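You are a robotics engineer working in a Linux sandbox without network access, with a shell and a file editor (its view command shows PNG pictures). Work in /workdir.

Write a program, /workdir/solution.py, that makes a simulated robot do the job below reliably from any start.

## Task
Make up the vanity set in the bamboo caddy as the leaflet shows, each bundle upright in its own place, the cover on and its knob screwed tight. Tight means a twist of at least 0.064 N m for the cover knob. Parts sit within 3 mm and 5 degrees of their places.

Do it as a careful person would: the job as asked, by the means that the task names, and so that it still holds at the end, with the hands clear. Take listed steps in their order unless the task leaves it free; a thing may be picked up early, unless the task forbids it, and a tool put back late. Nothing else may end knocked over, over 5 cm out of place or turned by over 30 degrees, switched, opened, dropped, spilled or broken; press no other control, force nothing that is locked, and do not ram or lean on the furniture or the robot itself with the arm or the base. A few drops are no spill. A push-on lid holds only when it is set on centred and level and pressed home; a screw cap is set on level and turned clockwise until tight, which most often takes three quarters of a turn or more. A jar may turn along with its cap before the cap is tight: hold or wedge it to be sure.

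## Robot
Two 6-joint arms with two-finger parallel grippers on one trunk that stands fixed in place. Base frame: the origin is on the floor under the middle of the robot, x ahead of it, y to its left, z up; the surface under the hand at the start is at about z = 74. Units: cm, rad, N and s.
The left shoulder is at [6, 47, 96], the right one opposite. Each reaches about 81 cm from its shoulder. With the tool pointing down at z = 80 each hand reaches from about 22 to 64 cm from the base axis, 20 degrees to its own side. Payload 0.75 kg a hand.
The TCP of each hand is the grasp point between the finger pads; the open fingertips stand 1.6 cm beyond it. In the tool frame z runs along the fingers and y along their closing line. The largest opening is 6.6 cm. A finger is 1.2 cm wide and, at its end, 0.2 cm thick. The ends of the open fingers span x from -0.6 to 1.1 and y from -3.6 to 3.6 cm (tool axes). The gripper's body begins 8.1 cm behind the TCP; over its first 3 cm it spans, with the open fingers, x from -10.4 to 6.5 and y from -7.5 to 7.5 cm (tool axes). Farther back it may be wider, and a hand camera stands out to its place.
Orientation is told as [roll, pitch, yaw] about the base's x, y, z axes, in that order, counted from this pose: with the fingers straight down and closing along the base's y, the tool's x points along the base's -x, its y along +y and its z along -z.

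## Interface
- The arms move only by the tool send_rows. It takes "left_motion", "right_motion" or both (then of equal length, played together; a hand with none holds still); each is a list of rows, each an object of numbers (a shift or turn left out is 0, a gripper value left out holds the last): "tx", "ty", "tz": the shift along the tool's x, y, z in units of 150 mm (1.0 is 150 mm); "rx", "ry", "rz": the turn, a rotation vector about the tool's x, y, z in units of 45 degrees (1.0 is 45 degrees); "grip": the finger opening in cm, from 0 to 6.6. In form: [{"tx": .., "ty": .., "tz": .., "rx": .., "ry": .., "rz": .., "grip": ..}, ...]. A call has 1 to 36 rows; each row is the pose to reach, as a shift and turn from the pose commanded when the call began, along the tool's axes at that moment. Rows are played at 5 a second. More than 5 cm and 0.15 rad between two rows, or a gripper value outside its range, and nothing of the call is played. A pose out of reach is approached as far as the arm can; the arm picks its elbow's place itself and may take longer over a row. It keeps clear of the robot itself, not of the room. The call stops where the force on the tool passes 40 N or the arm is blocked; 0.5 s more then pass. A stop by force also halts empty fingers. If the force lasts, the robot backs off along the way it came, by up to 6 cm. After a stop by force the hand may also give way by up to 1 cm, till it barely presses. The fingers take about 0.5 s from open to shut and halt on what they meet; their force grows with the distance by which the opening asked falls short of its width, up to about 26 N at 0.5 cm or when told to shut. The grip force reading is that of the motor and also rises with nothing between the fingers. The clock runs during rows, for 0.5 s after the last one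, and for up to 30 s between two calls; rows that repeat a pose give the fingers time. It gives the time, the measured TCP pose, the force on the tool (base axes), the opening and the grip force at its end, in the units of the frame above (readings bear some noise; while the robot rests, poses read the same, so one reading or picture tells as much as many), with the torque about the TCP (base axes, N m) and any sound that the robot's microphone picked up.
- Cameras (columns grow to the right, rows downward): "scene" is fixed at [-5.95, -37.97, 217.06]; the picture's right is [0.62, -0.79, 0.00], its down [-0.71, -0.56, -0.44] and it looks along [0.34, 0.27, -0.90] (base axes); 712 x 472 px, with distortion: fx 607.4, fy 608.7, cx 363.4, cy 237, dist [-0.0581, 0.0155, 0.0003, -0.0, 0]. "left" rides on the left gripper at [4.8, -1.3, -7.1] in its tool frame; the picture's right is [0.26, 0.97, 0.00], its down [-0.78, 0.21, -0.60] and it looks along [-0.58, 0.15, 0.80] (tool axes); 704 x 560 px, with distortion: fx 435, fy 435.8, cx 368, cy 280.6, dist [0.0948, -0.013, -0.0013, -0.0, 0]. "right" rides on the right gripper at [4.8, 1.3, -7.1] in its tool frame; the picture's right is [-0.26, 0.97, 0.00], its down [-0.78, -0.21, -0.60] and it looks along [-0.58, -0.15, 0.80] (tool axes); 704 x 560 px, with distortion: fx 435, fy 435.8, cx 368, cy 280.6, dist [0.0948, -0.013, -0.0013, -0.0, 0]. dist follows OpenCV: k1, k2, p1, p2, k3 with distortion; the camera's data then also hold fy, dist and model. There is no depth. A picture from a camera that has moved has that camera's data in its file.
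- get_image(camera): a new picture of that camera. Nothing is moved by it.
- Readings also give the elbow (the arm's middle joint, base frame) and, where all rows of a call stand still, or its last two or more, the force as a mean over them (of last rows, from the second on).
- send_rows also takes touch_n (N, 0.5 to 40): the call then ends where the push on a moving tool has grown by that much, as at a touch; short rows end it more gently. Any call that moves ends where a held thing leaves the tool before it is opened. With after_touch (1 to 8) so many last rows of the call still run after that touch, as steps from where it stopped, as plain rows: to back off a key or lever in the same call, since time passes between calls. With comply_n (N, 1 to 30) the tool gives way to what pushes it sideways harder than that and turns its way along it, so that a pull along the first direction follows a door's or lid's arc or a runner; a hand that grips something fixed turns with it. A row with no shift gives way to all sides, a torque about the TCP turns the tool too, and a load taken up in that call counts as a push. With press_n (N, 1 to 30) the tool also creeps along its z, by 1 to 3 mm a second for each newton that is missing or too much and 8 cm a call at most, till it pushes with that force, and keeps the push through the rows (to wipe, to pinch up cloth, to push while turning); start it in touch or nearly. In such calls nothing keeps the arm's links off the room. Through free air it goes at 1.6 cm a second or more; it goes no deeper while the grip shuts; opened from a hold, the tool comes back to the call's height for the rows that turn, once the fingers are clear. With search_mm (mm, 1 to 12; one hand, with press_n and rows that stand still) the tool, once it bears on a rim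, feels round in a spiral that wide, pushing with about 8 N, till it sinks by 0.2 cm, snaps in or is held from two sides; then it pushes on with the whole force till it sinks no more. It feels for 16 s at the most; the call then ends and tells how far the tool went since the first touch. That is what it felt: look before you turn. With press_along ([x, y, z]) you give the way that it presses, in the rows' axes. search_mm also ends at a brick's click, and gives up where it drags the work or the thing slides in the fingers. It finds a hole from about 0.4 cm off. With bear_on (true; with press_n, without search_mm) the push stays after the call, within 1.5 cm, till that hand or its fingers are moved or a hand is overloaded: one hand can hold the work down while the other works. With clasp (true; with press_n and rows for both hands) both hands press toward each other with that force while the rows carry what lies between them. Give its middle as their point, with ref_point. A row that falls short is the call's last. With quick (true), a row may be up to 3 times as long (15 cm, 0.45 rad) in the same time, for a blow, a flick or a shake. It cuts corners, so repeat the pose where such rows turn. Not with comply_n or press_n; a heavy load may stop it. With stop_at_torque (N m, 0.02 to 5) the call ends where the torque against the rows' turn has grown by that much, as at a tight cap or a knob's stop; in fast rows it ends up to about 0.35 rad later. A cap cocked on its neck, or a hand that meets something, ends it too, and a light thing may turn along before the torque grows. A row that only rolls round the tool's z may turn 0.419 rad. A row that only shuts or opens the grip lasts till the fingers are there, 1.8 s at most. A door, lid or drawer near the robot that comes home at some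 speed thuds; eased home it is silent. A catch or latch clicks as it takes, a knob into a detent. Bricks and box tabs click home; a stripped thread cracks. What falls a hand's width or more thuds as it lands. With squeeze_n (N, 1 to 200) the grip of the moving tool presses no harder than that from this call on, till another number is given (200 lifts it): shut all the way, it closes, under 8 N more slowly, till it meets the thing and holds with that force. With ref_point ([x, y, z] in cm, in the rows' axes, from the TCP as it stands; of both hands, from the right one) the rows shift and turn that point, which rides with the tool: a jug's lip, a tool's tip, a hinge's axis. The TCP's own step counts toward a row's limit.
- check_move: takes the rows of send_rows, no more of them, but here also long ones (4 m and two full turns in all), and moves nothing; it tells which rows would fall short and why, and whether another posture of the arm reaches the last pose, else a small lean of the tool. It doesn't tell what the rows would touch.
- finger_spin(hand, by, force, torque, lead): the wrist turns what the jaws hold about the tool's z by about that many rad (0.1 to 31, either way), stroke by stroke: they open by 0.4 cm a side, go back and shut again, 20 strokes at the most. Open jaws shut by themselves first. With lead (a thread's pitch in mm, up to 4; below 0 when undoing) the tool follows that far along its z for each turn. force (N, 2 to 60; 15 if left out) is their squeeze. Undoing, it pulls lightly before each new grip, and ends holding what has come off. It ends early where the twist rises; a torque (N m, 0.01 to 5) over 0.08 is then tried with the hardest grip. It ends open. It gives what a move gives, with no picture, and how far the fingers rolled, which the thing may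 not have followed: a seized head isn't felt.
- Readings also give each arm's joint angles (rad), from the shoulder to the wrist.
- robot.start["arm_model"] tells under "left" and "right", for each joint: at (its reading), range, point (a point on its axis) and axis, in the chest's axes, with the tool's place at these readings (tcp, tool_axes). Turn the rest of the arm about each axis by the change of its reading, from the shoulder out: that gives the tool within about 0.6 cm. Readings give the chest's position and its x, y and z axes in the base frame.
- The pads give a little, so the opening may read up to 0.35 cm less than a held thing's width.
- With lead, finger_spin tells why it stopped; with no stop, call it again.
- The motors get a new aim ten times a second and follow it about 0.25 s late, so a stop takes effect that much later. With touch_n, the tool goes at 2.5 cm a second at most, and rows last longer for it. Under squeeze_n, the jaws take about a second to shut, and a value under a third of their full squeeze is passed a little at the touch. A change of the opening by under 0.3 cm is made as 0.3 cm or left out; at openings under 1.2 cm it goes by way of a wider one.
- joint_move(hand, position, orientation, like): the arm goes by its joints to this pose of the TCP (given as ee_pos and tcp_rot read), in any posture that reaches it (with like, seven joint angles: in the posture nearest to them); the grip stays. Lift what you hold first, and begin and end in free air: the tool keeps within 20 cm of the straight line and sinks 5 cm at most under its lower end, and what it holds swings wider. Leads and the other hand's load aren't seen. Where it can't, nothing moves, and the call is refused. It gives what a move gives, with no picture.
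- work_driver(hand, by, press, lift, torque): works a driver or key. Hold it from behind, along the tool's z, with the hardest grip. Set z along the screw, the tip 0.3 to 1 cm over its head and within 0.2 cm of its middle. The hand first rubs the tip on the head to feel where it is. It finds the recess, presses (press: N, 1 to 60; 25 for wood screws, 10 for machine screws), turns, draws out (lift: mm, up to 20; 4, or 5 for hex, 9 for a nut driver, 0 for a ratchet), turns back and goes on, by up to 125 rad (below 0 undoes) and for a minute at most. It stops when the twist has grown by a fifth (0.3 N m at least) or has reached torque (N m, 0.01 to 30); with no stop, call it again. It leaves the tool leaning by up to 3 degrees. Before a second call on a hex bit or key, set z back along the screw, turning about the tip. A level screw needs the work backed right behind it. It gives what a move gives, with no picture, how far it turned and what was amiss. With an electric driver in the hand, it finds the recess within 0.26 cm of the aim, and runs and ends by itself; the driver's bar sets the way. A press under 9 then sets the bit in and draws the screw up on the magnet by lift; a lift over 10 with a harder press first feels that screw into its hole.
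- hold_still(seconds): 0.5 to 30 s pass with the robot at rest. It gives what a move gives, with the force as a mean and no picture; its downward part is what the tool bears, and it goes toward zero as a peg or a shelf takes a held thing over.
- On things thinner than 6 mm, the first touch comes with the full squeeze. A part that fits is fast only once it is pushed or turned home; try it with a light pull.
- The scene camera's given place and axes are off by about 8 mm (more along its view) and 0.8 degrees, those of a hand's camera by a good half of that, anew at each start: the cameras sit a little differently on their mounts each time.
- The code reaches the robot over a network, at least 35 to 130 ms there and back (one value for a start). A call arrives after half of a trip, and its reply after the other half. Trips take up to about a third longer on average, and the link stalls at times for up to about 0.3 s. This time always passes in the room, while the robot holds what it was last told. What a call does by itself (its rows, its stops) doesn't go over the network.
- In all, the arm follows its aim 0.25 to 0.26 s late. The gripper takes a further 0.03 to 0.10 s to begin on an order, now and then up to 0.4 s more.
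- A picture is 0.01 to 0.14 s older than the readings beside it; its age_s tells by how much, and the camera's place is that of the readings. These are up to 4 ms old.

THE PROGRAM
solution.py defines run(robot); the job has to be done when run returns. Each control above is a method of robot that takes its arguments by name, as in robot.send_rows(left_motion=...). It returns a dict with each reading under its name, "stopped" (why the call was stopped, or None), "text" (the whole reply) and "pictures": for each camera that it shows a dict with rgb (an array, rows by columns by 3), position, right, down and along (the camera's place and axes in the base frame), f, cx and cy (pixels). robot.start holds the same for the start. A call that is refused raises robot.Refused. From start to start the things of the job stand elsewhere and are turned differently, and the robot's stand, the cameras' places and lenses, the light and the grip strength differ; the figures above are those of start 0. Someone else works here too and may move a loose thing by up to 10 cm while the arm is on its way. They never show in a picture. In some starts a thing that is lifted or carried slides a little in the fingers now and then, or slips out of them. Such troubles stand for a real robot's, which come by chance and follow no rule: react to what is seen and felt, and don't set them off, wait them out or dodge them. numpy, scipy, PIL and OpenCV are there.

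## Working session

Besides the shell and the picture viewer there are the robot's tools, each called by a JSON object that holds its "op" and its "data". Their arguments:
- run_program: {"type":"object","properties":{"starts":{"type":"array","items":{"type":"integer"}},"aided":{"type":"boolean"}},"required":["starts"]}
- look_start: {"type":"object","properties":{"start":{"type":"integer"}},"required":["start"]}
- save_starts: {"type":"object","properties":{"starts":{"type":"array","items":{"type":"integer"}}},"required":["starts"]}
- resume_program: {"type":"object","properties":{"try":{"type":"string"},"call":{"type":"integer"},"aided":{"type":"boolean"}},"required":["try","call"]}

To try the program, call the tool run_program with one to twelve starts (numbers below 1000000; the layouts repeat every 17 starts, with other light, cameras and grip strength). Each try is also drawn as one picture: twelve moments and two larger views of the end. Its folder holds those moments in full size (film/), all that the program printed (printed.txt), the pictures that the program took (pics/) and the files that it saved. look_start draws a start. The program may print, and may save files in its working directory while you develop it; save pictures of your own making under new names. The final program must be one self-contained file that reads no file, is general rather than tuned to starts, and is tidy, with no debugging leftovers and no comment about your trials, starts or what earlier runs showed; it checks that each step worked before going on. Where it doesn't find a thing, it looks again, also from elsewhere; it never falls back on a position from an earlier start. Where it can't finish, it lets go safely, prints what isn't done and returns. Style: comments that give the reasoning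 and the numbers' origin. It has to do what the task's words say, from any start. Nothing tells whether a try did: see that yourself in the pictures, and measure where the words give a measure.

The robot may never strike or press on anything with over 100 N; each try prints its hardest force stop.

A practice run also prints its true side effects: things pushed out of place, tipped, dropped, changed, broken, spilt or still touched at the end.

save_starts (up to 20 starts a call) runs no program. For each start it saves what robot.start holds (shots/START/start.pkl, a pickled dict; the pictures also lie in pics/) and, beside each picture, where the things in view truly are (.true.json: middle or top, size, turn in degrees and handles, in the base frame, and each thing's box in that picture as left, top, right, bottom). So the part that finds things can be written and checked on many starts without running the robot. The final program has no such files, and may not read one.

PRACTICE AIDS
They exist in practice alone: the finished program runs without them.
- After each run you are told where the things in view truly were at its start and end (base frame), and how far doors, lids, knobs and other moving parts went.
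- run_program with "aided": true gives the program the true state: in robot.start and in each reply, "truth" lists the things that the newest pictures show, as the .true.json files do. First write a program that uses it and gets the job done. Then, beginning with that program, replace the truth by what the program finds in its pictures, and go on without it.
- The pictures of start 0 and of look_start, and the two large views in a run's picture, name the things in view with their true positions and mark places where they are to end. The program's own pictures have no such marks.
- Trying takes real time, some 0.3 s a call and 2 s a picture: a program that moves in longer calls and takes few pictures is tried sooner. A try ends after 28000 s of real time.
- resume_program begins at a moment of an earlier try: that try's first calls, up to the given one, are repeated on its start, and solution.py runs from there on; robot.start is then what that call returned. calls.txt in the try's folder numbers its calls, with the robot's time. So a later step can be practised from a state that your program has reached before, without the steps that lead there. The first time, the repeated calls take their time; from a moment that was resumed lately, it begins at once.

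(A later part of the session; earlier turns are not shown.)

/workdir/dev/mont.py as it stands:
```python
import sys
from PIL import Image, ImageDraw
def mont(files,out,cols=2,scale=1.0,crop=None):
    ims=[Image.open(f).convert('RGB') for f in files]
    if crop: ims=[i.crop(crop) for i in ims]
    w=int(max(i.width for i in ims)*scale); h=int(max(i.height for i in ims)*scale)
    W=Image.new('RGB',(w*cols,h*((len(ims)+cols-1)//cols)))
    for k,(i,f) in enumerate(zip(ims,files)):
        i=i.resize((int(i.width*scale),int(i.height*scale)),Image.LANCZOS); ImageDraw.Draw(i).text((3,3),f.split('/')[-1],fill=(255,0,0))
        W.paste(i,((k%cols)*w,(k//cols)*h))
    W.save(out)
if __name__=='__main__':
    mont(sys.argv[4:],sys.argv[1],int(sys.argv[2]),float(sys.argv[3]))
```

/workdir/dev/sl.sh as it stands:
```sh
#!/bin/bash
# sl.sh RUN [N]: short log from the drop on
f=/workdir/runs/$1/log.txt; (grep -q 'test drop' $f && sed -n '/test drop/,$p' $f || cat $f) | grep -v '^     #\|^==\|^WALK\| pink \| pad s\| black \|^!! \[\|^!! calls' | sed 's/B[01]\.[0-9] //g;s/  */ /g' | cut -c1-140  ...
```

{"op": "run_program", "data": {"starts": [170125,170126,170127,170128,170129,170130,170131,170132,170133,170134], "aided": true}}

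```text
start 170125: the program ran to its end; ended at 607 s after 321 calls; force stops 0; side effects: none; picture: runs/069_start170125/film.png
truly, at the start (base frame, cm): divider middle [49.3, -13.1, 78.5], turned -88.0 degrees; divider middle [49.5, -19.1, 78.5], turned -88.0 degrees; pink swab bundle middle [37.8, 36.3, 75.8], turned -174.0 degrees; blue banded pad stack middle [64.8, -1.7, 77.4], turned -84.0 degrees; black swab bundle middle [33.4, 19.7, 78.6], turned -41.0 degrees; clear cover middle [59.3, 11.4, 78.3], turned -115.0 degrees; cover knob middle [41.7, -22.4, 76.2], turned -21.0 degrees; bamboo caddy middle [43.8, 1.7, 76.9], turned -88.0 degrees; vanity set kitting board middle [44.8, 1.7, 75.2], turned -88.0 degrees
truly, at the end (base frame, cm): divider middle [43.7, 4.2, 78.8], turned -88.0 degrees; divider middle [43.9, -0.8, 78.8], turned -88.0 degrees; pink swab bundle middle [43.7, 6.7, 79.2], turned 43.0 degrees; blue banded pad stack middle [43.8, 1.7, 78.9], turned 22.0 degrees; black swab bundle middle [43.9, -3.3, 79.2], turned 10.0 degrees; clear cover middle [43.8, 1.7, 81.5], turned -88.0 degrees; cover knob middle [41.7, -22.4, 76.2], turned -21.0 degrees; bamboo caddy middle [43.8, 1.7, 76.9], turned -88.0 degrees; vanity set kitting board middle [44.8, 1.8, 75.2], turned -88.0 degrees; vanity set leaflet middle [79.9, 6.1, 87.3], turned -86.0 degrees
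test drop
RECOVERED
ABORT
['pin -0,1/43', 'blu 0,0/22', 'bla 0,-1/10']
calls 321 robot 606s real 1086s cpu 95 {'send_rows': 718, 'get_image': 113}

start 170126: the program ran to its end; ended at 593 s after 311 calls; force stops 0; side effects: none; picture: runs/069_start170126/film.png
truly, at the start (base frame, cm): divider middle [49.5, -20.6, 78.5], turned -86.0 degrees; divider middle [49.9, -26.6, 78.5], turned -86.0 degrees; pink swab bundle middle [33.9, -0.9, 78.6], turned -73.0 degrees; blue banded pad stack middle [59.7, -19.0, 78.3], turned 70.0 degrees; black swab bundle middle [38.2, -21.5, 78.6], turned 96.0 degrees; clear cover middle [55.2, -1.7, 78.3], turned -94.0 degrees; cover knob middle [48.6, -31.4, 76.2], turned 12.0 degrees; bamboo caddy middle [43.6, -6.0, 76.9], turned -86.0 degrees; vanity set kitting board middle [44.6, -5.9, 75.2], turned -86.0 degrees
truly, at the end (base frame, cm): divider middle [43.4, -3.5, 78.8], turned -86.0 degrees; divider middle [43.8, -8.5, 78.8], turned -86.0 degrees; pink swab bundle middle [43.4, -1.0, 79.2], turned -13.0 degrees; blue banded pad stack middle [43.6, -6.0, 78.9], turned 141.0 degrees; black swab bundle middle [43.9, -10.9, 79.2], turned -141.0 degrees; clear cover middle [43.7, -5.9, 81.5], turned -86.0 degrees; cover knob middle [48.6, -31.4, 76.2], turned 12.0 degrees; bamboo caddy middle [43.6, -5.9, 76.9], turned -86.0 degrees; vanity set kitting board middle [44.6, -5.9, 75.2], turned -86.0 degrees; vanity set leaflet middle [80.4, 1.0, 87.3], turned -82.0 degrees
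test drop
RECOVERED
ABORT
['pin 1,1/-13', 'blu 1,-0/141', 'bla 0,-0/-141']
calls 311 robot 593s real 1093s cpu 89 {'send_rows': 708, 'get_image': 113}

start 170127: the program ran to its end; ended at 1123 s after 487 calls; force stops 0; side effects: vanity knob is still touched; picture: runs/069_start170127/film.png
truly, at the start (base frame, cm): divider middle [52.2, -3.2, 78.5], turned -84.0 degrees; divider middle [52.8, -9.2, 78.5], turned -84.0 degrees; pink swab bundle middle [24.5, 19.5, 75.8], turned -86.0 degrees; blue banded pad stack middle [53.3, 45.7, 75.9], turned -172.0 degrees; black swab bundle middle [37.2, 6.6, 78.6], turned 40.0 degrees; clear cover middle [60.4, -15.2, 78.1], turned 180.0 degrees; cover knob middle [46.9, -6.5, 76.2], turned -137.0 degrees; bamboo caddy middle [45.7, 11.2, 76.9], turned -84.0 degrees; vanity set kitting board middle [46.7, 11.3, 75.2], turned -84.0 degrees; vanity set leaflet middle [79.2, 22.8, 87.3], turned -74.0 degrees
truly, at the end (base frame, cm): divider middle [45.4, 13.7, 78.8], turned -84.0 degrees; divider middle [46.0, 8.7, 78.8], turned -84.0 degrees; pink swab bundle middle [45.2, 16.2, 79.2], turned 128.0 degrees; blue banded pad stack middle [45.6, 11.2, 78.9], turned 154.0 degrees; black swab bundle middle [46.2, 6.3, 79.2], turned -96.0 degrees; clear cover middle [44.1, -0.8, 78.7], turned -168.0 degrees; cover knob middle [47.4, -6.3, 78.9], turned -134.0 degrees; bamboo caddy middle [45.7, 11.2, 76.9], turned -84.0 degrees; vanity set kitting board middle [46.7, 11.3, 75.2], turned -84.0 degrees; vanity set leaflet middle [79.2, 22.8, 87.3], turned -74.0 degrees
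test drop
the cover is not where it was
the cover is not where it was
the fingers missed the cover
the cover is not where it was
no clear way for the right arm
no clear way for the right arm
ABORT
['pin -0,0/128', 'blu -0,-1/154', 'bla -1,-0/-96']
calls 487 robot 1123s real 1955s cpu 267 {'send_rows': 1290, 'get_image': 218}

start 170128: the program ran to its end; ended at 841 s after 479 calls; force stops 0; side effects: none; picture: runs/069_start170128/film.png
truly, at the start (base frame, cm): divider middle [55.9, -20.7, 78.5], turned -91.0 degrees; divider middle [55.8, -26.7, 78.5], turned -91.0 degrees; pink swab bundle middle [42.0, 1.2, 78.6], turned -118.0 degrees; blue banded pad stack middle [62.8, 12.1, 78.3], turned -87.0 degrees; black swab bundle middle [54.2, 20.5, 78.6], turned -91.0 degrees; clear cover middle [61.0, -9.5, 78.3], turned 99.0 degrees; cover knob middle [45.5, -17.3, 76.2], turned 13.0 degrees; bamboo caddy middle [51.2, -5.6, 76.9], turned -91.0 degrees; vanity set kitting board middle [52.2, -5.7, 75.2], turned -91.0 degrees
truly, at the end (base frame, cm): divider middle [51.2, -3.1, 78.8], turned -91.0 degrees; divider middle [51.2, -8.1, 78.8], turned -91.0 degrees; pink swab bundle middle [51.5, -0.6, 79.2], turned -107.0 degrees; blue banded pad stack middle [51.2, -5.7, 78.9], turned -104.0 degrees; black swab bundle middle [51.1, -10.5, 79.2], turned -98.0 degrees; clear cover middle [51.2, -5.6, 81.5], turned 89.0 degrees; cover knob middle [45.5, -17.3, 76.2], turned 13.0 degrees; bamboo caddy middle [51.2, -5.6, 76.9], turned -91.0 degrees; vanity set kitting board middle [52.2, -5.7, 75.2], turned -91.0 degrees; vanity set leaflet middle [87.7, -7.1, 87.3], turned -99.0 degrees
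test drop
RECOVERED
ABORT
['pin -0,2/-107', 'blu 1,0/-104', 'bla -1,-0/-98']
calls 479 robot 840s real 1561s cpu 113 {'send_rows': 1065, 'get_image': 213}

start 170129: the program ran to its end; ended at 871 s after 461 calls; force stops 0; side effects: none; picture: runs/069_start170129/film.png
truly, at the start (base frame, cm): divider middle [52.7, -23.9, 78.5], turned -95.0 degrees; divider middle [52.2, -29.9, 78.5], turned -95.0 degrees; pink swab bundle middle [47.6, 26.3, 75.8], turned 179.0 degrees; blue banded pad stack middle [59.7, 12.8, 78.3], turned -26.0 degrees; black swab bundle middle [42.9, 9.8, 78.6], turned -157.0 degrees; clear cover middle [62.8, -16.8, 78.3], turned -117.0 degrees; cover knob middle [35.7, -19.2, 76.2], turned -93.0 degrees; bamboo caddy middle [49.0, -8.5, 76.9], turned -95.0 degrees; vanity set kitting board middle [50.0, -8.6, 75.2], turned -95.0 degrees
truly, at the end (base frame, cm): divider middle [49.2, -6.0, 78.8], turned -95.0 degrees; divider middle [48.8, -11.0, 78.8], turned -95.0 degrees; pink swab bundle middle [49.5, -3.5, 79.2], turned 29.0 degrees; blue banded pad stack middle [48.9, -8.5, 78.9], turned 9.0 degrees; black swab bundle middle [48.6, -13.6, 79.2], turned -103.0 degrees; clear cover middle [49.0, -8.5, 81.5], turned 85.0 degrees; cover knob middle [35.7, -19.2, 76.2], turned -93.0 degrees; bamboo caddy middle [49.0, -8.5, 76.9], turned -95.0 degrees; vanity set kitting board middle [50.0, -8.6, 75.2], turned -95.0 degrees; vanity set leaflet middle [86.4, -14.4, 87.3], turned -106.0 degrees
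test drop
RECOVERED
ABORT
['pin -0,1/29', 'blu 0,-1/9', 'bla 1,0/-103']
calls 461 robot 871s real 1548s cpu 113 {'send_rows': 1073, 'get_image': 187}

start 170130: the program ran to its end; ended at 540 s after 308 calls; force stops 0; side effects: none; picture: runs/069_start170130/film.png
truly, at the start (base frame, cm): divider middle [48.9, -12.0, 78.5], turned -87.0 degrees; divider middle [49.2, -18.0, 78.5], turned -87.0 degrees; pink swab bundle middle [42.2, 24.8, 78.6], turned -74.0 degrees; blue banded pad stack middle [59.9, -13.3, 78.3], turned -122.0 degrees; black swab bundle middle [30.8, -0.1, 78.6], turned 131.0 degrees; clear cover middle [55.4, 17.0, 78.3], turned -68.0 degrees; cover knob middle [45.7, -26.8, 75.3], turned 143.0 degrees; bamboo caddy middle [43.1, 2.7, 76.9], turned -87.0 degrees; vanity set kitting board middle [44.1, 2.7, 75.2], turned -87.0 degrees
truly, at the end (base frame, cm): divider middle [42.9, 5.2, 78.8], turned -87.0 degrees; divider middle [43.3, 0.3, 78.8], turned -87.0 degrees; pink swab bundle middle [42.8, 7.8, 79.2], turned 82.0 degrees; blue banded pad stack middle [43.1, 2.6, 78.9], turned -65.0 degrees; black swab bundle middle [43.3, -2.2, 79.2], turned 167.0 degrees; clear cover middle [43.1, 2.8, 81.5], turned -87.0 degrees; cover knob middle [45.7, -26.8, 75.3], turned 143.0 degrees; bamboo caddy middle [43.1, 2.7, 76.9], turned -87.0 degrees; vanity set kitting board middle [44.1, 2.7, 75.2], turned -87.0 degrees; vanity set leaflet middle [80.4, -3.5, 87.3], turned -88.0 degrees
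test drop
RECOVERED
ABORT
['pin -1,-0/82', 'blu 1,-0/-65', 'bla -1,-1/167']
calls 308 robot 539s real 950s cpu 87 {'send_rows': 634, 'get_image': 108}

start 170131: the program ran to its end; ended at 938 s after 488 calls; force stops 0; side effects: none; picture: runs/069_start170131/film.png
truly, at the start (base frame, cm): divider middle [59.2, -20.5, 78.5], turned -87.0 degrees; divider middle [59.5, -26.5, 78.5], turned -87.0 degrees; pink swab bundle middle [32.5, 4.1, 75.8], turned 90.0 degrees; blue banded pad stack middle [71.9, 14.2, 77.4], turned 82.0 degrees; black swab bundle middle [45.8, -7.6, 78.6], turned -136.0 degrees; clear cover middle [65.5, -5.9, 78.3], turned -114.0 degrees; cover knob middle [40.9, 10.9, 76.2], turned 64.0 degrees; bamboo caddy middle [53.5, -5.7, 76.9], turned -87.0 degrees; vanity set kitting board middle [54.5, -5.7, 75.2], turned -87.0 degrees
truly, at the end (base frame, cm): divider middle [53.5, -3.3, 78.8], turned -87.0 degrees; divider middle [53.7, -8.3, 78.8], turned -87.0 degrees; pink swab bundle middle [53.3, -0.7, 79.2], turned -144.0 degrees; blue banded pad stack middle [53.6, -5.8, 78.9], turned 50.0 degrees; black swab bundle middle [53.7, -10.8, 79.2], turned -156.0 degrees; clear cover middle [53.6, -5.7, 81.5], turned -87.0 degrees; cover knob middle [40.9, 10.9, 76.2], turned 64.0 degrees; bamboo caddy middle [53.6, -5.8, 76.9], turned -87.0 degrees; vanity set kitting board middle [54.5, -5.7, 75.2], turned -87.0 degrees; vanity set leaflet middle [87.1, -11.6, 87.3], turned -89.0 degrees
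the left divider catches
the left divider catches
the left divider does not go down
the left divider does not go down
the left divider does not go down
the pad stack is not where it was
test drop
RECOVERED
ABORT
['pin -1,-0/-144', 'blu 0,0/50', 'bla -0,-2/-156']
calls 488 robot 937s real 1750s cpu 111 {'send_rows': 1217, 'get_image': 244}

start 170132: the program ran to its end; ended at 626 s after 332 calls; force stops 0; side effects: none; picture: runs/069_start170132/film.png
truly, at the start (base frame, cm): divider middle [46.1, -7.8, 78.5], turned -93.0 degrees; divider middle [45.8, -13.8, 78.5], turned -93.0 degrees; pink swab bundle middle [43.5, 25.8, 78.6], turned 172.0 degrees; blue banded pad stack middle [53.6, 19.8, 78.3], turned 100.0 degrees; black swab bundle middle [29.7, 21.5, 78.6], turned -13.0 degrees; clear cover middle [56.8, -9.7, 78.3], turned 62.0 degrees; cover knob middle [34.1, 10.9, 76.2], turned 179.0 degrees; bamboo caddy middle [41.8, 7.4, 76.9], turned -93.0 degrees; vanity set kitting board middle [42.8, 7.3, 75.2], turned -93.0 degrees
truly, at the end (base frame, cm): divider middle [41.8, 9.9, 78.8], turned -92.0 degrees; divider middle [41.6, 4.9, 78.8], turned -93.0 degrees; pink swab bundle middle [41.9, 12.3, 79.2], turned 68.0 degrees; blue banded pad stack middle [41.8, 7.5, 78.9], turned 163.0 degrees; black swab bundle middle [41.5, 2.3, 79.2], turned 117.0 degrees; clear cover middle [41.7, 7.4, 81.5], turned 88.0 degrees; cover knob middle [34.1, 10.9, 76.2], turned 179.0 degrees; bamboo caddy middle [41.7, 7.4, 76.9], turned -92.0 degrees; vanity set kitting board middle [42.7, 7.3, 75.2], turned -93.0 degrees; vanity set leaflet middle [77.1, 7.8, 87.3], turned -97.0 degrees
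the left divider catches
test drop
RECOVERED
ABORT
['pin 1,-1/68', 'blu -1,1/163', 'bla 1,1/117']
calls 332 robot 626s real 1193s cpu 90 {'send_rows': 797, 'get_image': 126}

start 170133: the program ran to its end; ended at 809 s after 374 calls; force stops 0; side effects: none; picture: runs/069_start170133/film.png
truly, at the start (base frame, cm): divider middle [44.7, -6.6, 78.5], turned -87.0 degrees; divider middle [45.0, -12.6, 78.5], turned -87.0 degrees; pink swab bundle middle [39.6, 29.0, 78.6], turned -53.0 degrees; blue banded pad stack middle [61.0, 9.2, 75.8], turned -83.0 degrees; black swab bundle middle [29.6, 24.4, 78.6], turned 107.0 degrees; clear cover middle [49.4, 8.7, 78.3], turned -87.0 degrees; cover knob middle [38.3, -8.1, 76.2], turned -106.0 degrees; bamboo caddy middle [38.9, 8.2, 76.9], turned -87.0 degrees; vanity set kitting board middle [39.9, 8.2, 75.2], turned -87.0 degrees
truly, at the end (base frame, cm): divider middle [38.8, 10.7, 78.8], turned -87.0 degrees; divider middle [39.1, 5.7, 78.8], turned -87.0 degrees; pink swab bundle middle [38.7, 13.1, 79.2], turned -146.0 degrees; blue banded pad stack middle [38.8, 8.2, 78.9], turned -106.0 degrees; black swab bundle middle [39.2, 3.1, 79.2], turned 9.0 degrees; clear cover middle [38.9, 8.1, 81.5], turned -87.0 degrees; cover knob middle [38.3, -8.1, 76.2], turned -106.0 degrees; bamboo caddy middle [38.9, 8.1, 76.9], turned -87.0 degrees; vanity set kitting board middle [39.9, 8.2, 75.2], turned -87.0 degrees; vanity set leaflet middle [75.4, 7.3, 87.3], turned -89.0 degrees
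test drop
the pad stack is not where it was
RECOVERED
ABORT
['pin -0,1/-146', 'blu -1,-1/-106', 'bla 0,0/9']
calls 374 robot 808s real 1385s cpu 113 {'send_rows': 920, 'get_image': 173}

start 170134: the program ran to its end; ended at 952 s after 439 calls; force stops 0; side effects: none; picture: runs/069_start170134/film.png
truly, at the start (base frame, cm): divider middle [44.9, -10.2, 78.5], turned -95.0 degrees; divider middle [44.4, -16.1, 78.5], turned -95.0 degrees; pink swab bundle middle [39.2, 27.9, 78.6], turned 125.0 degrees; blue banded pad stack middle [57.5, 18.0, 78.3], turned 56.0 degrees; black swab bundle middle [28.0, -2.2, 78.6], turned 149.0 degrees; clear cover middle [51.8, 4.2, 78.3], turned -95.0 degrees; cover knob middle [38.6, -11.1, 76.2], turned 171.0 degrees; bamboo caddy middle [41.4, 5.2, 76.9], turned -95.0 degrees; vanity set kitting board middle [42.4, 5.1, 75.2], turned -95.0 degrees; vanity set leaflet middle [76.3, -6.2, 87.3], turned -112.0 degrees
truly, at the end (base frame, cm): divider middle [41.6, 7.7, 78.8], turned -95.0 degrees; divider middle [41.1, 2.7, 78.8], turned -95.0 degrees; pink swab bundle middle [41.9, 10.1, 79.2], turned 88.0 degrees; blue banded pad stack middle [41.4, 5.2, 78.9], turned 159.0 degrees; black swab bundle middle [40.9, 0.3, 79.2], turned -125.0 degrees; clear cover middle [63.0, 3.3, 77.3], turned -110.0 degrees; cover knob middle [38.6, -11.1, 76.2], turned 171.0 degrees; vanity set leaflet middle [76.3, -6.2, 87.3], turned -112.0 degrees; vanity set kitting board middle [42.4, 5.1, 75.2], turned -95.0 degrees; bamboo caddy middle [41.4, 5.2, 76.9], turned -95.0 degrees
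test drop
the fingers missed the cover
no arm can take the cover as it lies
the cover is not where it was
the cover is not where it was
the fingers missed the cover
the fingers missed the cover
ABORT
['pin 1,1/88', 'blu 0,0/159', 'bla -1,-1/-125']
calls 439 robot 952s real 1625s cpu 141 {'send_rows': 1108, 'get_image': 189}
```

```bash
cd /workdir; cp dev/bak/solution_068.py solution.py; dev/sl.sh 069_start170127 60
```

```text
!! test drop
 -> 0.52 [12.13 -2.83 4.33] tilt(-37.8,-4.9) yaw -85.2
 -> cover left 8.0 w0.58 22d 20u stop [ 12. -10. 2.9] tilt(0.0,0.0) yaw -0.0
v068 #371 cover MISS1 T185/0.58 S-0.00 d0.32/0 [12.13 -2.83 4.33] tilt(-37.8,-4.9) yaw -85.2 | true [11.77 -2.85 3.3 ] tilt 134 yaw -84
!! the cover is not where it was
 -> 0.42 [11.59 -2.91 2.13] tilt(-14.5,-1.9) yaw -84.0
 -> cover right 8.0 w0.58 14d 20d stop [ 12. -10. 2.9] tilt(0.0,0.0) yaw 0.0
v072 #389 cover ok0 T129/0.14 S0.32 d0.89/0 [10.7 -2.8 2.14] tilt(-14.7,-1.8) yaw -84.1 | true [11.77 -2.85 3.3 ] tilt 134 yaw -84
v073 #391 cover MISS1 T115/0.35 S0.30 d0.21/0 [10.7 -2.8 2.14] tilt(-14.7,-1.8) yaw -84.1 | true [11.77 -2.85 3.3 ] tilt 134 yaw -84
!! the cover is not where it was
 -> 0.48 [12.08 -2.82 4.11] tilt(40.3,3.7) yaw -82.1
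 -> cover right 7.8 w0.58 25u 20d stop [ 12. -10. 2.9] tilt(0.0,0.0) yaw -0.0
v077 #410 cover ok0 T189/0.66 S0.18 d0.05/1 [12.13 -2.81 4.12] tilt(40.3,3.3) yaw -82.6 | true [11.77 -2.85 3.3 ] tilt 134 yaw -84
v078 #412 cover ok1 T181/0.67 S-0.02 d0.12/0 [12.02 -2.83 4.14] tilt(40.3,3.7) yaw -82.4 | true [11.77 -2.85 3.3 ] tilt 134 yaw -84
!! the fingers missed the cover
 -> 0.40 [11.9 -2.8 4.08] tilt(-41.8,-4.5) yaw -81.4
 -> cover left 8.4 w0.58 12d 35u stop [ 12. -10. 2.9] tilt(0.0,0.0) yaw -0.0
v082 #434 cover MISS1 T169/0.54 S0.01 d0.22/2 [11.9 -2.8 4.08] tilt(-41.8,-4.5) yaw -81.4 | true [11.77 -2.85 3.3 ] tilt 134 yaw -84
!! the cover is not where it was
 -> 0.45 [12.14 -2.84 4.34] tilt(42.6,3.7) yaw -82.8
 -> knob right 4.5 w2.75 38d 38d stop [ -6. -10. 1.3] tilt(0.0,0.0) yaw -30.0
v086 #452 knob ok0 T154/0.90 d0.08/0 [17.65 -0.61 1.28] tilt(-0.1,-0.0) yaw 1.3 | true [17.73 -0.66 1.3 ] tilt 0 yaw -53
v087 #454 knob ok0 T168/0.89 d0.02/0 [17.63 -0.6 1.27] tilt(-0.2,0.1) yaw 1.6 | true [17.73 -0.66 1.3 ] tilt 0 yaw -53
!! no clear way for the right arm
 -> 0.57 [17.62 -0.35 1.3 ] tilt(-0.0,0.0) yaw -15.7
 -> knob right 4.6 w2.75 38u 38u stop [ -6. -10. 1.3] tilt(0.0,0.0) yaw -45.0
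v091 #480 knob ok0 T155/0.80 d0.02/0 [17.6 -0.36 1.29] tilt(0.0,0.0) yaw -0.8 | true [17.66 -0.35 1.3 ] tilt 0 yaw -50
v092 #482 knob ok0 T156/0.80 d0.01/0 [17.6 -0.36 1.28] tilt(0.1,0.1) yaw -0.7 | true [17.66 -0.35 1.3 ] tilt 0 yaw -50
!! no clear way for the right arm
!! ABORT
```

```bash
cd /workdir; dev/sl.sh 069_start170134 50; a=runs/069_start170127/pics; b=runs/069_start170134/pics; python3 dev/mont.py /tmp/m.png 2 0.9 $(ls $a/*scene.png | sed -n '4p') $(ls $b/*scene.png | sed -n '4p')
```

```text
!! test drop
 -> 0.45 [-0.89 19.97 1.47] tilt(6.4,8.1) yaw -8.5
 -> cover left 8.1 w0.58 40u 50u stop [-18. 7.5 2.9] tilt(0.0,0.0) yaw -30.0
v049 #283 cover ok1 T144/0.36 S0.51 d1.49/3 [-2.13 20.79 1.46] tilt(6.5,7.9) yaw -11.2 | true [ 0.01 21.68 1.9 ] tilt 160 yaw -15
v050 #285 cover ok1 T143/0.25 S0.46 d0.30/1 [-2.3 21.04 1.46] tilt(6.5,8.3) yaw -12.0 | true [ 0.01 21.68 1.9 ] tilt 160 yaw -15
!! the fingers missed the cover
 -> 0.36 [ 1.92 25.32 1.49] tilt(0.7,1.0) yaw -15.5
 -> cover NONE
!! no arm can take the cover as it lies
 -> 0.36 [-1.17 18.4 2. ] tilt(-16.1,-55.0) yaw -21.1
 -> cover right 14.0 w5.8 45u 45d stop [ 6. 11. 8.07] tilt(-57.3,0.0) yaw 0.0
v057 #323 cover MISS0 T123/0.21 S0.00 d0.00/0 [-1.17 18.4 2. ] tilt(-16.1,-55.0) yaw 10.5 | true [ 0.01 21.68 1.9 ] tilt 160 yaw -15
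!! the cover is not where it was
 -> 0.34 [-0.54 19.84 1.79] tilt(3.7,6.2) yaw -13.0
 -> cover left 8.0 w0.58 44u 50u stop [-18. 7.5 2.9] tilt(0.0,0.0) yaw -30.0
v061 #343 cover MISS0 T147/0.32 S-0.01 d0.06/0 [-0.54 19.84 1.79] tilt(3.7,6.2) yaw -13.0 | true [ 0.01 21.68 1.9 ] tilt 160 yaw -15
!! the cover is not where it was
 -> 0.36 [-0.49 19.9 1.35] tilt(4.4,11.4) yaw -13.9
 -> cover left 8.6 w0.58 38u 50u stop [-12. 11. 2.9] tilt(0.0,0.0) yaw -0.0
v065 #365 cover ok0 T164/0.21 S0.54 d0.32/0 [-0.79 19.78 1.35] tilt(4.3,11.4) yaw -13.8 | true [ 0.01 21.68 1.9 ] tilt 160 yaw -15
v066 #367 cover ok0 T129/0.25 S0.52 d0.10/0 [-0.82 19.87 1.35] tilt(4.2,11.5) yaw -13.6 | true [ 0.01 21.68 1.9 ] tilt 160 yaw -15
!! the fingers missed the cover
 -> 0.36 [-0.34 21.39 1.38] tilt(7.2,13.1) yaw -11.9
 -> cover left 10.6 w0.58 35u 50u stop [-18. 7.5 2.9] tilt(0.0,0.0) yaw -30.0
v080 #433 cover ok0 T161/0.46 S0.44 d1.25/0 [-1.51 20.96 1.36] tilt(7.0,13.2) yaw -11.9 | true [ 0.01 21.68 1.9 ] tilt 160 yaw -15
v081 #435 cover ok0 T161/0.37 S0.48 d0.24/0 [-1.72 21.09 1.36] tilt(6.9,13.2) yaw -12.0 | true [ 0.01 21.68 1.9 ] tilt 160 yaw -15
!! the fingers missed the cover
!! ABORT
```

View /tmp/m.png

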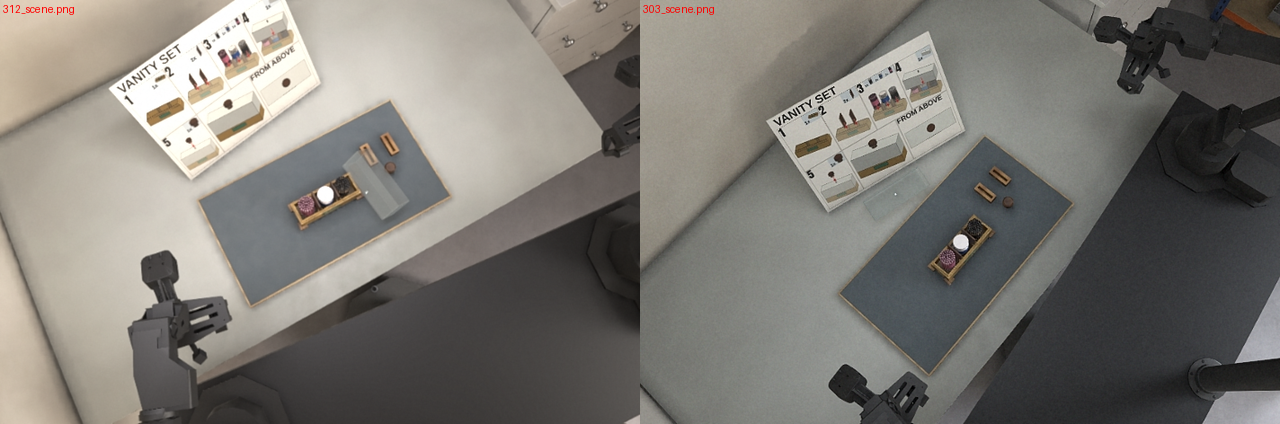

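```bash
cd /workdir; cat src/62_seek.py; sed -n '/def route/,/def park/p' src/55_cell.py; grep -n "def first_clear" -A16 src/55_cell.py
```

```text
def rests_of(thing):
    """The ways in which a part rests on level ground, as poses over the point under its middle."""
    upright, lying = pose((0, 0, thing.half[2])), hinge(Y, np.pi / 2, (0, 0, thing.half[0] - 0.03))
    if thing.kind == "cover":  # upside down, it leans on its stud by 0.37 rad
        return [upright, lying, upright @ hinge(X, np.pi / 2), hinge(X, np.pi + 0.37, (0, 0, 3.75))]
    return {"divider": [lying, hinge(X, np.pi / 2, (0, 0, thing.half[1])), upright], "bundle": [upright, lying],
            "knob": [upright, lying, upright @ hinge(Y, np.pi)]}[thing.kind]


def homes_of(cell, thing, hull):
    """The poses in which the caddy or a holder may keep a part."""
    if thing.kind != "divider":
        return [thing.goal]
    # A divider may also lean across a third of the caddy, or be cocked in a holder's mouth. Then its end shows.
    leaning = [hinge(Y, side * np.radians(50), (x + side / 2, 0, 2.9)) for x in (-5.2, 0, 5.2) for side in SIDES]
    leaning += [hinge(Y, angle, (*holder, HOLDER_RIM)) @ pose((0, 0, 2.9))
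                for holder in HOLDERS for angle in (-0.6, -0.4, 0.4, 0.6)]
    end = np.array(list(product([0], (-1.5, 0, 1.5), (2.6, 3.0))))
    leaning = sorted((place for place in leaning if hull.at(carry(place, end)) > 0.55), key=hull.score)
    return HOLDER_PLACES + [divider.goal for divider in cell.dividers] + leaning[-1:]


def match(cell, thing, views, reach, grain):
    """Move a thing to where its edges fit best in several views at once, and tell how well (0 to 1).

    reach limits the shift and turn along the caddy's axes; grain is the pictures' blur in cm.
    """
    start, sights = thing.place, []
    for view in sorted(views, key=lambda view: length(view.camera[:3, 3] - start[:3, 3])):
        pixels = grain * view.picture.focal[0] / length(view.camera[:3, 3] - start[:3, 3])
        blur = 2 ** int(np.clip(round(np.log2(pixels)), 0, 3))
        edges = Edges(view.picture, view.camera, thing.shape, start, cell.scenery(thing) + view.hands, min(blur, 3), 90)
        if len(edges) >= 10 and len(sights) < 6:
            sights.append((view, edges, blur))

    def places(rows):
        turns = rows[..., 3:] - thing.is_round * (rows[..., 3:] @ start[:3, 2:3]) * start[:3, 2]
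        return pose(start[:3, 3] + rows[..., :3], turn(turns) @ start[:3, :3])

    def score(rows):
        tried = places(rows)
        return sum(len(edges) * edges.scores(view.picture, inverse(view.camera) @ tried, blur)
                   for view, edges, blur in sights) / (sum(len(edges) for _, edges, _ in sights) + 20)

    if not sights:
        return 0.0
    row, merit = climb(score, -np.array(reach), reach, 600, cell.rng, 120)
    thing.place = places(row)
    return merit


def levelled(thing, homes, floor):
    """The resting pose that is nearest to a thing's pose: in one of its homes, or else on level ground."""
    place, level, options = thing.place, level_at(thing.place[:3, 3], floor), []
    for home in homes:
        if length(place[:3, 3] - home[:3, 3]) < 1:
            return pose((*place[:2, 3], home[2, 3]), home[:3, :3])
    for rest in rests_of(thing):
        # The part's own direction that points up; a round part may have rolled.
        up = unit(place[2, :3] * (1, 1, 0)) if thing.is_round and abs(rest[2, 2]) < 0.5 else rest[2, :3]
        for up in (up, up * {"cover": (-1, -1, 1), "knob": 1}.get(thing.kind, -1)):  # its symmetry
            axes = swing(place[:3, :3] @ up, UP) @ place[:3, :3]
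            options.append((place[2, :3] @ up, pose((*place[:2, 3], level + rest[2, 3]), axes)))
    return max(options, key=lambda option: option[0])[1]


def side_up(cell, cover, views):
    """The cover is as high as it is wide, so only its stud tells which side is up."""
    def merit(place):
        fits = [StudFit(view.picture, view.camera, place, cell.scenery(cover) + view.hands,
                        spread_of([0.15] * 3, [0.01] * 3)).support for view in views if view.arm]
        return sum(fits) / (np.count_nonzero(fits) + 1) + 0.1 * place[2, 2]

    return max(cover.place @ hinge(X, np.arange(4) * np.pi / 2), key=merit)


def locate(cell, thing, views, middle=(0, 1), reach=(42, 27)):
    """Search views for a thing, first by its colours and then by its edges. Tells whether it is found."""
    low, high = np.subtract(middle, reach), np.add(middle, reach)
    scenery, top = cell.scenery(thing), thing.goal[2, 3] + thing.half[2] + 1.3
    hull = Hull(thing, [Cues(view, scenery, thing.shape) for view in views], (*low, TABLE_TOP + 0.2), (*high, top))
    floor = COVER_TOP if thing is cell.knob and cell.covered else CADDY_FLOOR
    guesses = []
    for rest in rests_of(thing):
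        spots = [np.full(2, np.inf)]

        def score(rows):
            fresh = (length(rows[:, None, :2] - spots) > 3.5).all(1) & ((level_at(rows) > 0) == inside)
            return hull.score(level_poses(rows, level_at(rows, floor)) @ rest) * fresh

        # Only round parts can rest on the caddy's floor. Its shade passes for dark ones, so it gets one guess only.
        for inside in (False, False, False, thing.is_round):
            row, merit = climb(score, (*low, 0), (*high, 2 * np.pi), 12000, cell.rng)
            spots.append(row[:2])
            guesses += [level_poses(row, level_at(row, floor)) @ rest] * bool(merit > 0.1)
    homes = homes_of(cell, thing, hull)
    taken = [t.place[:3, 3] for t in cell.things if t.place is not None and t is not thing and t.kind == thing.kind]
    best, found = 0.0, None
    for number, thing.place in enumerate(guesses + homes):
        if number < len(guesses):
            match(cell, thing, views, (2, 2, 0, 0, 0, 0.4), 0.3)
        match(cell, thing, views, (0.4, 0.4, 0.4, 0.12, 0.12, 0.1), 0.15)
        merit = match(cell, thing, views, (0.15, 0.15, 0.15, 0.04, 0.04, 0.04), 0.05)
        if merit > best and hull.score(thing.place) > 0.1 and all(length(thing.place[:3, 3] - t) > 1 for t in taken):
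            best, found = merit, thing.place
    # A part's edges score 0.3 to 0.6 where it is, and under 0.25 on other things; a divider's up to 0.32 on bamboo.
    if best < (0.34 if thing.kind == "divider" else 0.27):
        thing.hint, thing.place = found, None  # worth a closer look
        return False
    thing.place = found
    if thing is cell.cover and not in_caddy(found):
        thing.place = found = side_up(cell, thing, views)
    # It rests level, unless it fits clearly better leaning on something.
    thing.place = levelled(thing, homes, floor)
    shift = 0.5 + thing.half[1] * length(twist_between(found, thing.place)[3:])
    match(cell, thing, views, (shift, shift, 0, 0, 0, 0.1), 0.15)
    if match(cell, thing, views, (0.15, 0.15, 0, 0, 0, 0.04), 0.05) < best * (0.8 if thing is cell.cover else 0.9):
        thing.place = found
    return True


def survey(cell):
    """Find the board and the leaflet, calibrate the arms while they look over the table, and find the parts."""
    for arm in cell.arms:
        if arm.model:  # the arm may have hidden the board the last time
            arm.park[[0, 5]] = arm.sign * cell.rng.uniform(-0.4, 0.3)
        arm.follow(np.linspace(arm.q, arm.park, 40))
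    picture = cell.picture("scene")
    cell.base = inverse(find_board(picture, [screen for arm in cell.arms for screen in arm.screens(arm.q)], cell.rng))
    cell.scene_camera, cell.leaflet = cell.base @ picture.told_pose, None
    for arm in cell.arms:
        arm.model = Calibration(cell.base @ arm.shoulder, arm.mount())
    for thing in cell.things:
        thing.lose()
    views = [overview(cell)]
    cell.scene_camera = views[0].camera
    cell.leaflet = find_leaflet(views[0], cell.rng)
    for arm in cell.arms:
        own = sweep(cell, arm)
        if sum(view.on_board for view in own) < 4:
            raise Trouble(f"the {arm.side} camera does not make out the board")
        seat_camera(cell, own)
        views += own
    for view in views[1:]:
        if cell.leaflet is None:
            cell.leaflet = find_leaflet(view, cell.rng)
    for thing in cell.dividers + cell.bundles + [cell.knob, cell.cover]:
        locate(cell, thing, views)
    cell.surveyed = True


def seek(cell, thing):
    """Find a part again: around where it last was, all over the table, and then around the likeliest spot."""
    def look_around(place):
        spot = np.array([*place[:2, 3], 2])
        arm = min(cell.arms, key=lambda arm: length(arm.model.shoulder[:3, 3] - spot))
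        views = [overview(cell)]
        for distance in (34, 30, 28, 26):
            views += look_at(cell, arm, spot, distance, views, OPEN)
        return locate(cell, thing, views, spot[:2], (16, 16))

    if not (thing.last is not None and look_around(thing.last)
            or locate(cell, thing, [overview(cell)] + [view for arm in cell.arms for view in sweep(cell, arm)])
            or thing.hint is not None and look_around(thing.hint)):
        raise Trouble(f"the {thing.name} is not found")


def inspect(cell):
    """Measure from both sides where the bundles stand in the caddy; they show through the cover, if faintly."""
    views, unseen = [], cell.bundles
    for _ in range(3):
        for arm in sorted(cell.arms, key=lambda arm: arm is cell.lookout or arm.parked):
            cell.park(cell.other(arm))
            for view in look_at(cell, arm, np.array([2 * arm.sign, 0, 6]), 21, views, OPEN):
                # The caddy has 0.8 mm of play on the board, and it is the places in the caddy that count.
                caddy = Fit(view.picture, view.camera, CADDY, np.eye(4), cell.scenery() + view.hands,
                            resting_spread(np.eye(4), 0.06, 0.008, 0.01, 0.001), None)
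                view.camera = inverse(caddy.sight()[0])
                views.append(view)
        unseen = [b for b in unseen if not (views and cell.fit(b, views[-2:], resting_spread(b.place, 0.2)))]
        if not unseen:
            break
    if not cell.covered:
        for bundle in unseen:
            bundle.lose()
    cell.inspected = True
    def route(self, arm, end):
        """A clear joint path to a posture, or None. The arm trails and, unless it is slow, cuts corners by 2 cm."""
        load, path = (arm.load, arm.load and arm.load.held), None
        if arm.load and by_stud(arm.load.grasp):
            path = self.first_clear(arm, glides(arm, arm.tool, arm.model.tool(end)), 0.6, *load)
        elif arm.load:  # it may slide down on the way
            path = self.first_clear(arm, arches(arm.q, end), 3.5, *load)
        return self.first_clear(arm, arches(arm.q, end), 2.2, *load) if path is None else path

    def travel(self, arm, q, grip=None):
        if arm is self.lookout:
            self.lookout = None
        path, step = self.route(arm, q), 3.6 if not arm.load else 1.8 if by_stud(arm.load.grasp) else 2.8
        if path is None:  # a narrower way will do at half the speed
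            ways = [*glides(arm, arm.tool, arm.model.tool(q)), *arches(arm.q, q)]
            path, step = self.first_clear(arm, ways, 1.2, arm.load, arm.load and arm.load.held), 1.5
        if path is None:
            raise Trouble(f"no clear way for the {arm.side} arm")
        arm.follow(path, step, grip)

    def park(self, arm):
207:    def first_clear(self, arm, paths, margin, load, held, **options):
208-        """The first of some joint paths that keeps a margin (cm), or None. Its ends are as clear as they are."""
209-        blocks = self.blocks(load)
210-        for path in paths:
211-            room, tools = np.minimum(*self.room(arm, path, blocks, **options)), arm.model.tool(path)
212-            if load:
213-                room = np.minimum(room, blocks.distance(carry(tools @ held, load.skin())).min(-1))
214-            wanted = np.minimum(*[room[i] - 0.3 + 0.3 * length((tools - tools[i])[:, :3, 3]) for i in (0, -1)])
215-            if (room > np.minimum(wanted, margin)).all():
216-                return path
217-        return None
218-
219-    def route(self, arm, end):
220-        """A clear joint path to a posture, or None. The arm trails and, unless it is slow, cuts corners by 2 cm."""
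221-        load, path = (arm.load, arm.load and arm.load.held), None
222-        if arm.load and by_stud(arm.load.grasp):
223-            path = self.first_clear(arm, glides(arm, arm.tool, arm.model.tool(end)), 0.6, *load)
```

```bash
cd /workdir; grep -n "class StudFit" -A62 src/30_vision.py; sed -n '/    def fit/,/^    def [a-z_]*(self, arm/p' src/55_cell.py | head -60; ls runs/069_start170127 | head -40 | tr '\n' ' '; cat dev/redo.py | head -40
```

```text
245:class StudFit:
246-    """Where the cover's stud shows: a patch of its outline that differs from all around it."""
247-
248-    GRAIN = 0.04  # cm a pixel in the patch
249-
250-    def __init__(self, picture, camera, place, others, spread):
251-        self.information, self.pull, self.support = np.zeros((6, 6)), np.zeros(6), 0.0
252-        middle = carry(place, STUD.middle)
253-        distance, ray = length(middle - camera[:3, 3]), unit(middle - camera[:3, 3])
254-        screened = distance - trace(others, camera[:3, 3], unit(carry(place, STUD.points) - camera[:3, 3]))[0].min()
255-        if screened > 0.5 or ray @ camera[:3, 2] < 0.5 or not picture.inside(picture.project(ray @ camera[:3, :3]), 20):
256-            return
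257-        across = (camera[:3, :3] @ swing(UP, ray @ camera[:3, :3]))[:, :2].T
258-        slopes = across @ place[:3, :3] @ adjoint(pose(-STUD.middle))[:3]
259-        doubt = slopes @ spread @ slopes.T + 0.05 ** 2 * np.eye(2)
260-        reach = int((min(3.5 * np.sqrt(doubt.diagonal().max()), 4) + 1.5) / self.GRAIN)
261-        grid = np.stack(np.meshgrid(*[np.arange(-reach, reach + 1) * self.GRAIN] * 2), -1)
262-        patch = sample(picture.smooth, picture.project(carry(inverse(camera), middle + grid @ across)))
263-        patch = np.clip(60 * np.log(patch + picture.floor) - 90, 0, 255).astype(np.uint8)
264-        odd = cv2.absdiff(patch, cv2.medianBlur(patch, 45)).mean(-1, dtype=np.float32) / 60
265-        odd = np.minimum(cv2.morphologyEx(odd, cv2.MORPH_CLOSE, np.ones((3, 3))) / 0.12, 1)
266-        outline = cv2.convexHull(np.float32((carry(place, STUD.points) - middle) @ across.T / self.GRAIN + 25))
267-        inner = cv2.fillConvexPoly(np.zeros((51, 51), np.float32), np.int32(16 * outline), 1, shift=4)
268-        ring = cv2.dilate(inner, cv2.getStructuringElement(cv2.MORPH_ELLIPSE, (15, 15))) - inner
269-        score = cv2.filter2D(odd, -1, inner / inner.sum() - ring / ring.sum())
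270-        best = (score - 0.012 * np.einsum("ijk,kl,ijl->ij", grid, np.linalg.inv(doubt), grid)).argmax()
271-        self.support, offset = score.flat[best], grid.reshape(-1, 2)[best]
272-        self.information, self.pull = slopes.T @ slopes / 0.06 ** 2, slopes.T @ offset / 0.06 ** 2
    def fit(self, thing, views, spread, needed=0.32):
        """Fit a thing in some views and, if it is there, move it to where it is. Gives the sighting, or None.

        Over 0.4 of a part's edges mostly show; by chance 0.2 do on other things, and 0.1 on bare ground.
        """
        own = [view for view in views if thing.holder and view.arm is thing.holder]
        place = own[0].camera @ inverse(thing.holder.model.mount) @ thing.held if own else thing.now()
        back = adjoint(inverse(place))
        blurs = {view: back @ (view.spread + sum(v.spread for v in own)) @ back.T * (view not in own) for view in views}
        sightings = [Sighting(thing, place, spread, order, blurs, self.scenery(thing), rng)
                     for order, rng in [(views, None)] + [(views[i:] + views[:i], self.rng) for i in range(len(views))]]
        # A search can be lured to a neighbour's stronger edges, so it has to explain more than staying does.
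        sightings[0].merit += 2
        best = max(sightings, key=lambda sighting: sighting.merit)
        if best.support < needed:
            return None
        if thing.holder:
            thing.held = nudge(thing.held, best.twist)
        else:
            thing.place = nudge(thing.place, best.twist)
        return best

    # -- keeping clear ------------------------------------------------------

    def blocks(self, *but, mat=True):
        blocks = FIXED_BLOCKS + [(self.base @ TRUNK_BLOCK[0], *TRUNK_BLOCK[1:])] + [MAT_BLOCK] * mat
        blocks += [t.block() for t in self.besides(*but) if not t.holder]
        if any(t.now() is None for t in self.things):
            blocks.append(ANYWHERE)
        if self.leaflet is None:
            blocks.append(BACK_OF_TABLE)
        else:
            blocks.append((self.leaflet @ pose((0, 0, -3)), LEAFLET_HALF + (0.5, 1, 3.3), False))
        return Blocks(blocks)

    def room(self, arm, path, blocks, gap=None, alone=False):
at116.ck at154.ck at174.ck at218.ck at252.ck at258.ck at271.ck at281.ck at286.ck at36.ck at362.ck at368.ck at371.ck at381.ck at386.ck at393.ck at403.ck at408.ck at417.ck at427.ck at432.ck at434.ck at444.ck at449.ck at462.ck at472.ck at477.ck at74.ck calls.txt film film.png log.txt pics printed.txt seek281.pk seek36.pk seek381.pk seek403.pk seek427.pk seek444.pk import sys,time,re,os; sys.path.insert(0,'/workdir/dev')
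from cmp import *
import cmp
def raw(f):
    j=json.load(open(f[:-3]+'json')); j['rgb']=cv2.imread(f)[...,::-1]; return j
def cell_at(run,ck):
    """calibration of a traced run; gives cell and the told mounts"""
    class R: start=pickle.load(open(f'/workdir/shots/{int(run.split("start")[1])%17}/start.pkl','rb'))
    c=load(R,f'{run}/{ck}')
    for a in c.arms: a.q=a.park; a.told=a.mount()
    return c
def view_of(c,f,gap=6.6):
    p=Picture(raw(f))
    if 'scene' in f:
        for a in c.arms: a.q=a.park
        return cmp.G['View'](c,p,c.scene_camera,spread_of([.5,.5,1],[.012]*3),.35)
    a=c.arms['right' in f]; a.gap=gap; a.q=angles_for(inverse(a.shoulder)@p.told_pose@inverse(a.told))
    return cmp.G['View'](c,p,*a.model.camera(a.q),.28,a)
```

```bash
cd /workdir; cat dev/cmp.py | head -50; grep -n "seek" dev/trace.py | cut -c1-260; grep -ln "seek.*\.pk" dev/*.py; sed -n '/^STUD/,/^$/p;/^def cover_shape/,/^$/p' src/25_things.py | head -40
```

```text
import sys,pickle,glob,json; import numpy as np
from hooks import source
G={}; exec(compile(source()+open('/workdir/dev/aid.py').read(),'src','exec'),G); globals().update(G)
class View:
    def __init__(s,*a): s.picture,s.camera,s.spread,s.hands=a
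def pic_of(s):
    f,c,d=s['lens']; return Picture(dict(rgb=s['rgb'],f=f[0],fy=f[1],cx=c[0],cy=c[1],dist=d,right=[1,0,0],down=[0,1,0],along=[0,0,1],position=[0,0,0]))
def shots(run): return pickle.load(open(glob.glob(f'/workdir/runs/{run}*/shots.pkl')[0],'rb'))
def render(pic,cam,things):
    u,v=np.meshgrid(np.arange(pic.size[0]),np.arange(pic.size[1])); r=pic.rays(np.stack([u,v],-1).reshape(-1,2))@cam[:3,:3].T
    d,m,n,l,o=trace(things,cam[:3,3],r); return shade(m,n,l).reshape(*u.shape,3).astype(np.uint8)
def wire(im,pic,cam,shape,place,col=(255,0,0),k=1,o=(0,0),solids=None):
    for s in (solids or shape.solids):
        for a,b,*_ in s.edges:
            P=carry(inverse(cam)@place,np.linspace(s.points[a],s.points[b],16)); P=P[P[:,2]>1]
            if len(P)>1: cv2.polylines(im,[np.round(((pic.project(P)-o+.5)*k-.5)*16).astype(np.int32)],False,col,1,cv2.LINE_AA,4)
def sheet(ims,cols,out='/tmp/s.png',scale=1):
    ims=[cv2.resize(np.clip(i,0,255).astype(np.uint8),None,fx=scale,fy=scale,interpolation=cv2.INTER_AREA) for i in ims]
    h=max(i.shape[0] for i in ims); w=max(i.shape[1] for i in ims); W=np.zeros((h*((len(ims)+cols-1)//cols),w*cols,3),np.uint8)
    for k,i in enumerate(ims): W[k//cols*h:k//cols*h+i.shape[0],k%cols*w:k%cols*w+i.shape[1]]=i if i.ndim==3 else i[...,None]
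    cv2.imwrite(out,W[...,::-1])
def stretch(im,lo=2,hi=98):
    im=cv2.GaussianBlur(im.astype(np.float32),(0,0),.8); a,b=np.percentile(im,[lo,hi]); return np.clip((im-a)/(b-a)*255,0,255).astype(np.uint8)
class NoRobot:
    start=pickle.load(open('/workdir/shots/3/start.pkl','rb'))
def cell_of(s):
    c=Cell(NoRobot)
    for t,p in zip(c.things,s['things'].values()): t.place=p
    v=View(pic_of(s),s['camera'],s['spread'],[(hand_shape(g),t) for g,t in zip(s['gaps'],s['tools'])]); v.arm=None
    return c,v
def marks(v,fits):
    im=v.picture.rgb.copy()
    for f in fits:
        if f.count:
            for p,g in zip((f.found.pixels+.5)*v.picture.focal/f.picture.focal-.5,f.good): x,y=np.round(p).astype(int); im[y:y+2,x:x+2]=(0,255,0) if g else (255,0,0)
    return im
def true_base(st):
    T=json.load(open(f'/workdir/shots/{st}/pics/000_scene.true.json'))['things']; cad=[t for t in T if 'caddy' in t['name']][0]
    return inverse(hinge(Z,np.radians(cad['yaw']),[*cad['centre'][:2],74.9]))
def surveyed(st):
    d=sorted(glob.glob(f'/workdir/runs/01[678]_start{st}/shots.pkl'))[-1]; S=pickle.load(open(d,'rb'))
    class R: start=pickle.load(open(f'/workdir/shots/{st}/start.pkl','rb'))
    c=load(R,d.split('runs/')[1].replace('shots.pkl','surveyed')); V=[]
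    for s in S:
        v=View(pic_of(s),s['camera'],s['spread'],[(hand_shape(g),t) for g,t in zip(s['gaps'],s['tools'])]); v.arm=s['side'] and c.arms[s['side']=='right']; v.gaps=s['gaps']; V.append(v)
    T=json.load(open(f'/workdir/shots/{st}/pics/000_scene.true.json'))['things']; cad=[t for t in T if 'caddy' in t['name']][0]
    B=inverse(hinge(Z,np.radians(cad['yaw']),[*cad['centre'][:2],74.9])); truth={}; c.base=B
    for t in c.things[2:]:
        u=[u for u in T if NAMES[t.name] in u['name']][0]
        truth[t.name]=B@hinge(Z,np.radians(u['yaw']),np.array(u['centre'])-(0,0,.5*(t is c.cover)))@(hinge(X,np.radians(u['tilt'])) if t is c.cover else hinge(Y,np.radians(u['tilt'])))
34:            c.shots=[]; [keep(c,v,'seek') for v in views]; pickle.dump(c.shots,open(f'seek{c.robot.n}.pk','wb')); c.shots=[]
36:    for n in ('advance','take','put','seen_at_rest','recover','seek','insert_divider','insert_bundle','seat_cover','start_knob','set_down','inspect','shove'): wrap(n)
dev/cmp.py
dev/reg_cover.py
dev/t10.py
dev/t20.py
dev/trace.py
STUD_WIDTH = 0.58
STUD = lathe([(STUD_WIDTH / 2, 2.9), (STUD_WIDTH / 2, 3.9)], "steel", 12)
STUD.edges = []  # it mirrors light and dark, so it is sought as a patch

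def cover_shape():
    """Thin sheets just inside the rounded edges. The lower rim drowns in its own shadow."""
    sheets = [box((-8.05, 8.05), (-2.85, 2.85), (2.85, 2.87), "clear")]
    for a in SIDES:
        sheets += [box((-8.05, 8.05), (a * 2.84, a * 2.85), (-2.7, 2.85), "clear"),
                   box((a * 8.04, a * 8.05), (-2.84, 2.84), (-2.7, 2.85), "clear")]
    # Each edge is traced once: the top's outline, and the corners of the long walls.
    sheets[0].edges = [e for e in sheets[0].edges if sheets[0].points[list(e[:2]), 2].min() > 2.86]
    for wall in sheets[1::2]:
        wall.edges = [e for e in wall.edges
                      if np.ptp(wall.points[list(e[:2]), 2]) and abs(wall.points[e[0], 1]) > 2.845]
    for wall in sheets[2::2]:
        wall.edges = []
    return Shape(sheets + [STUD])
```

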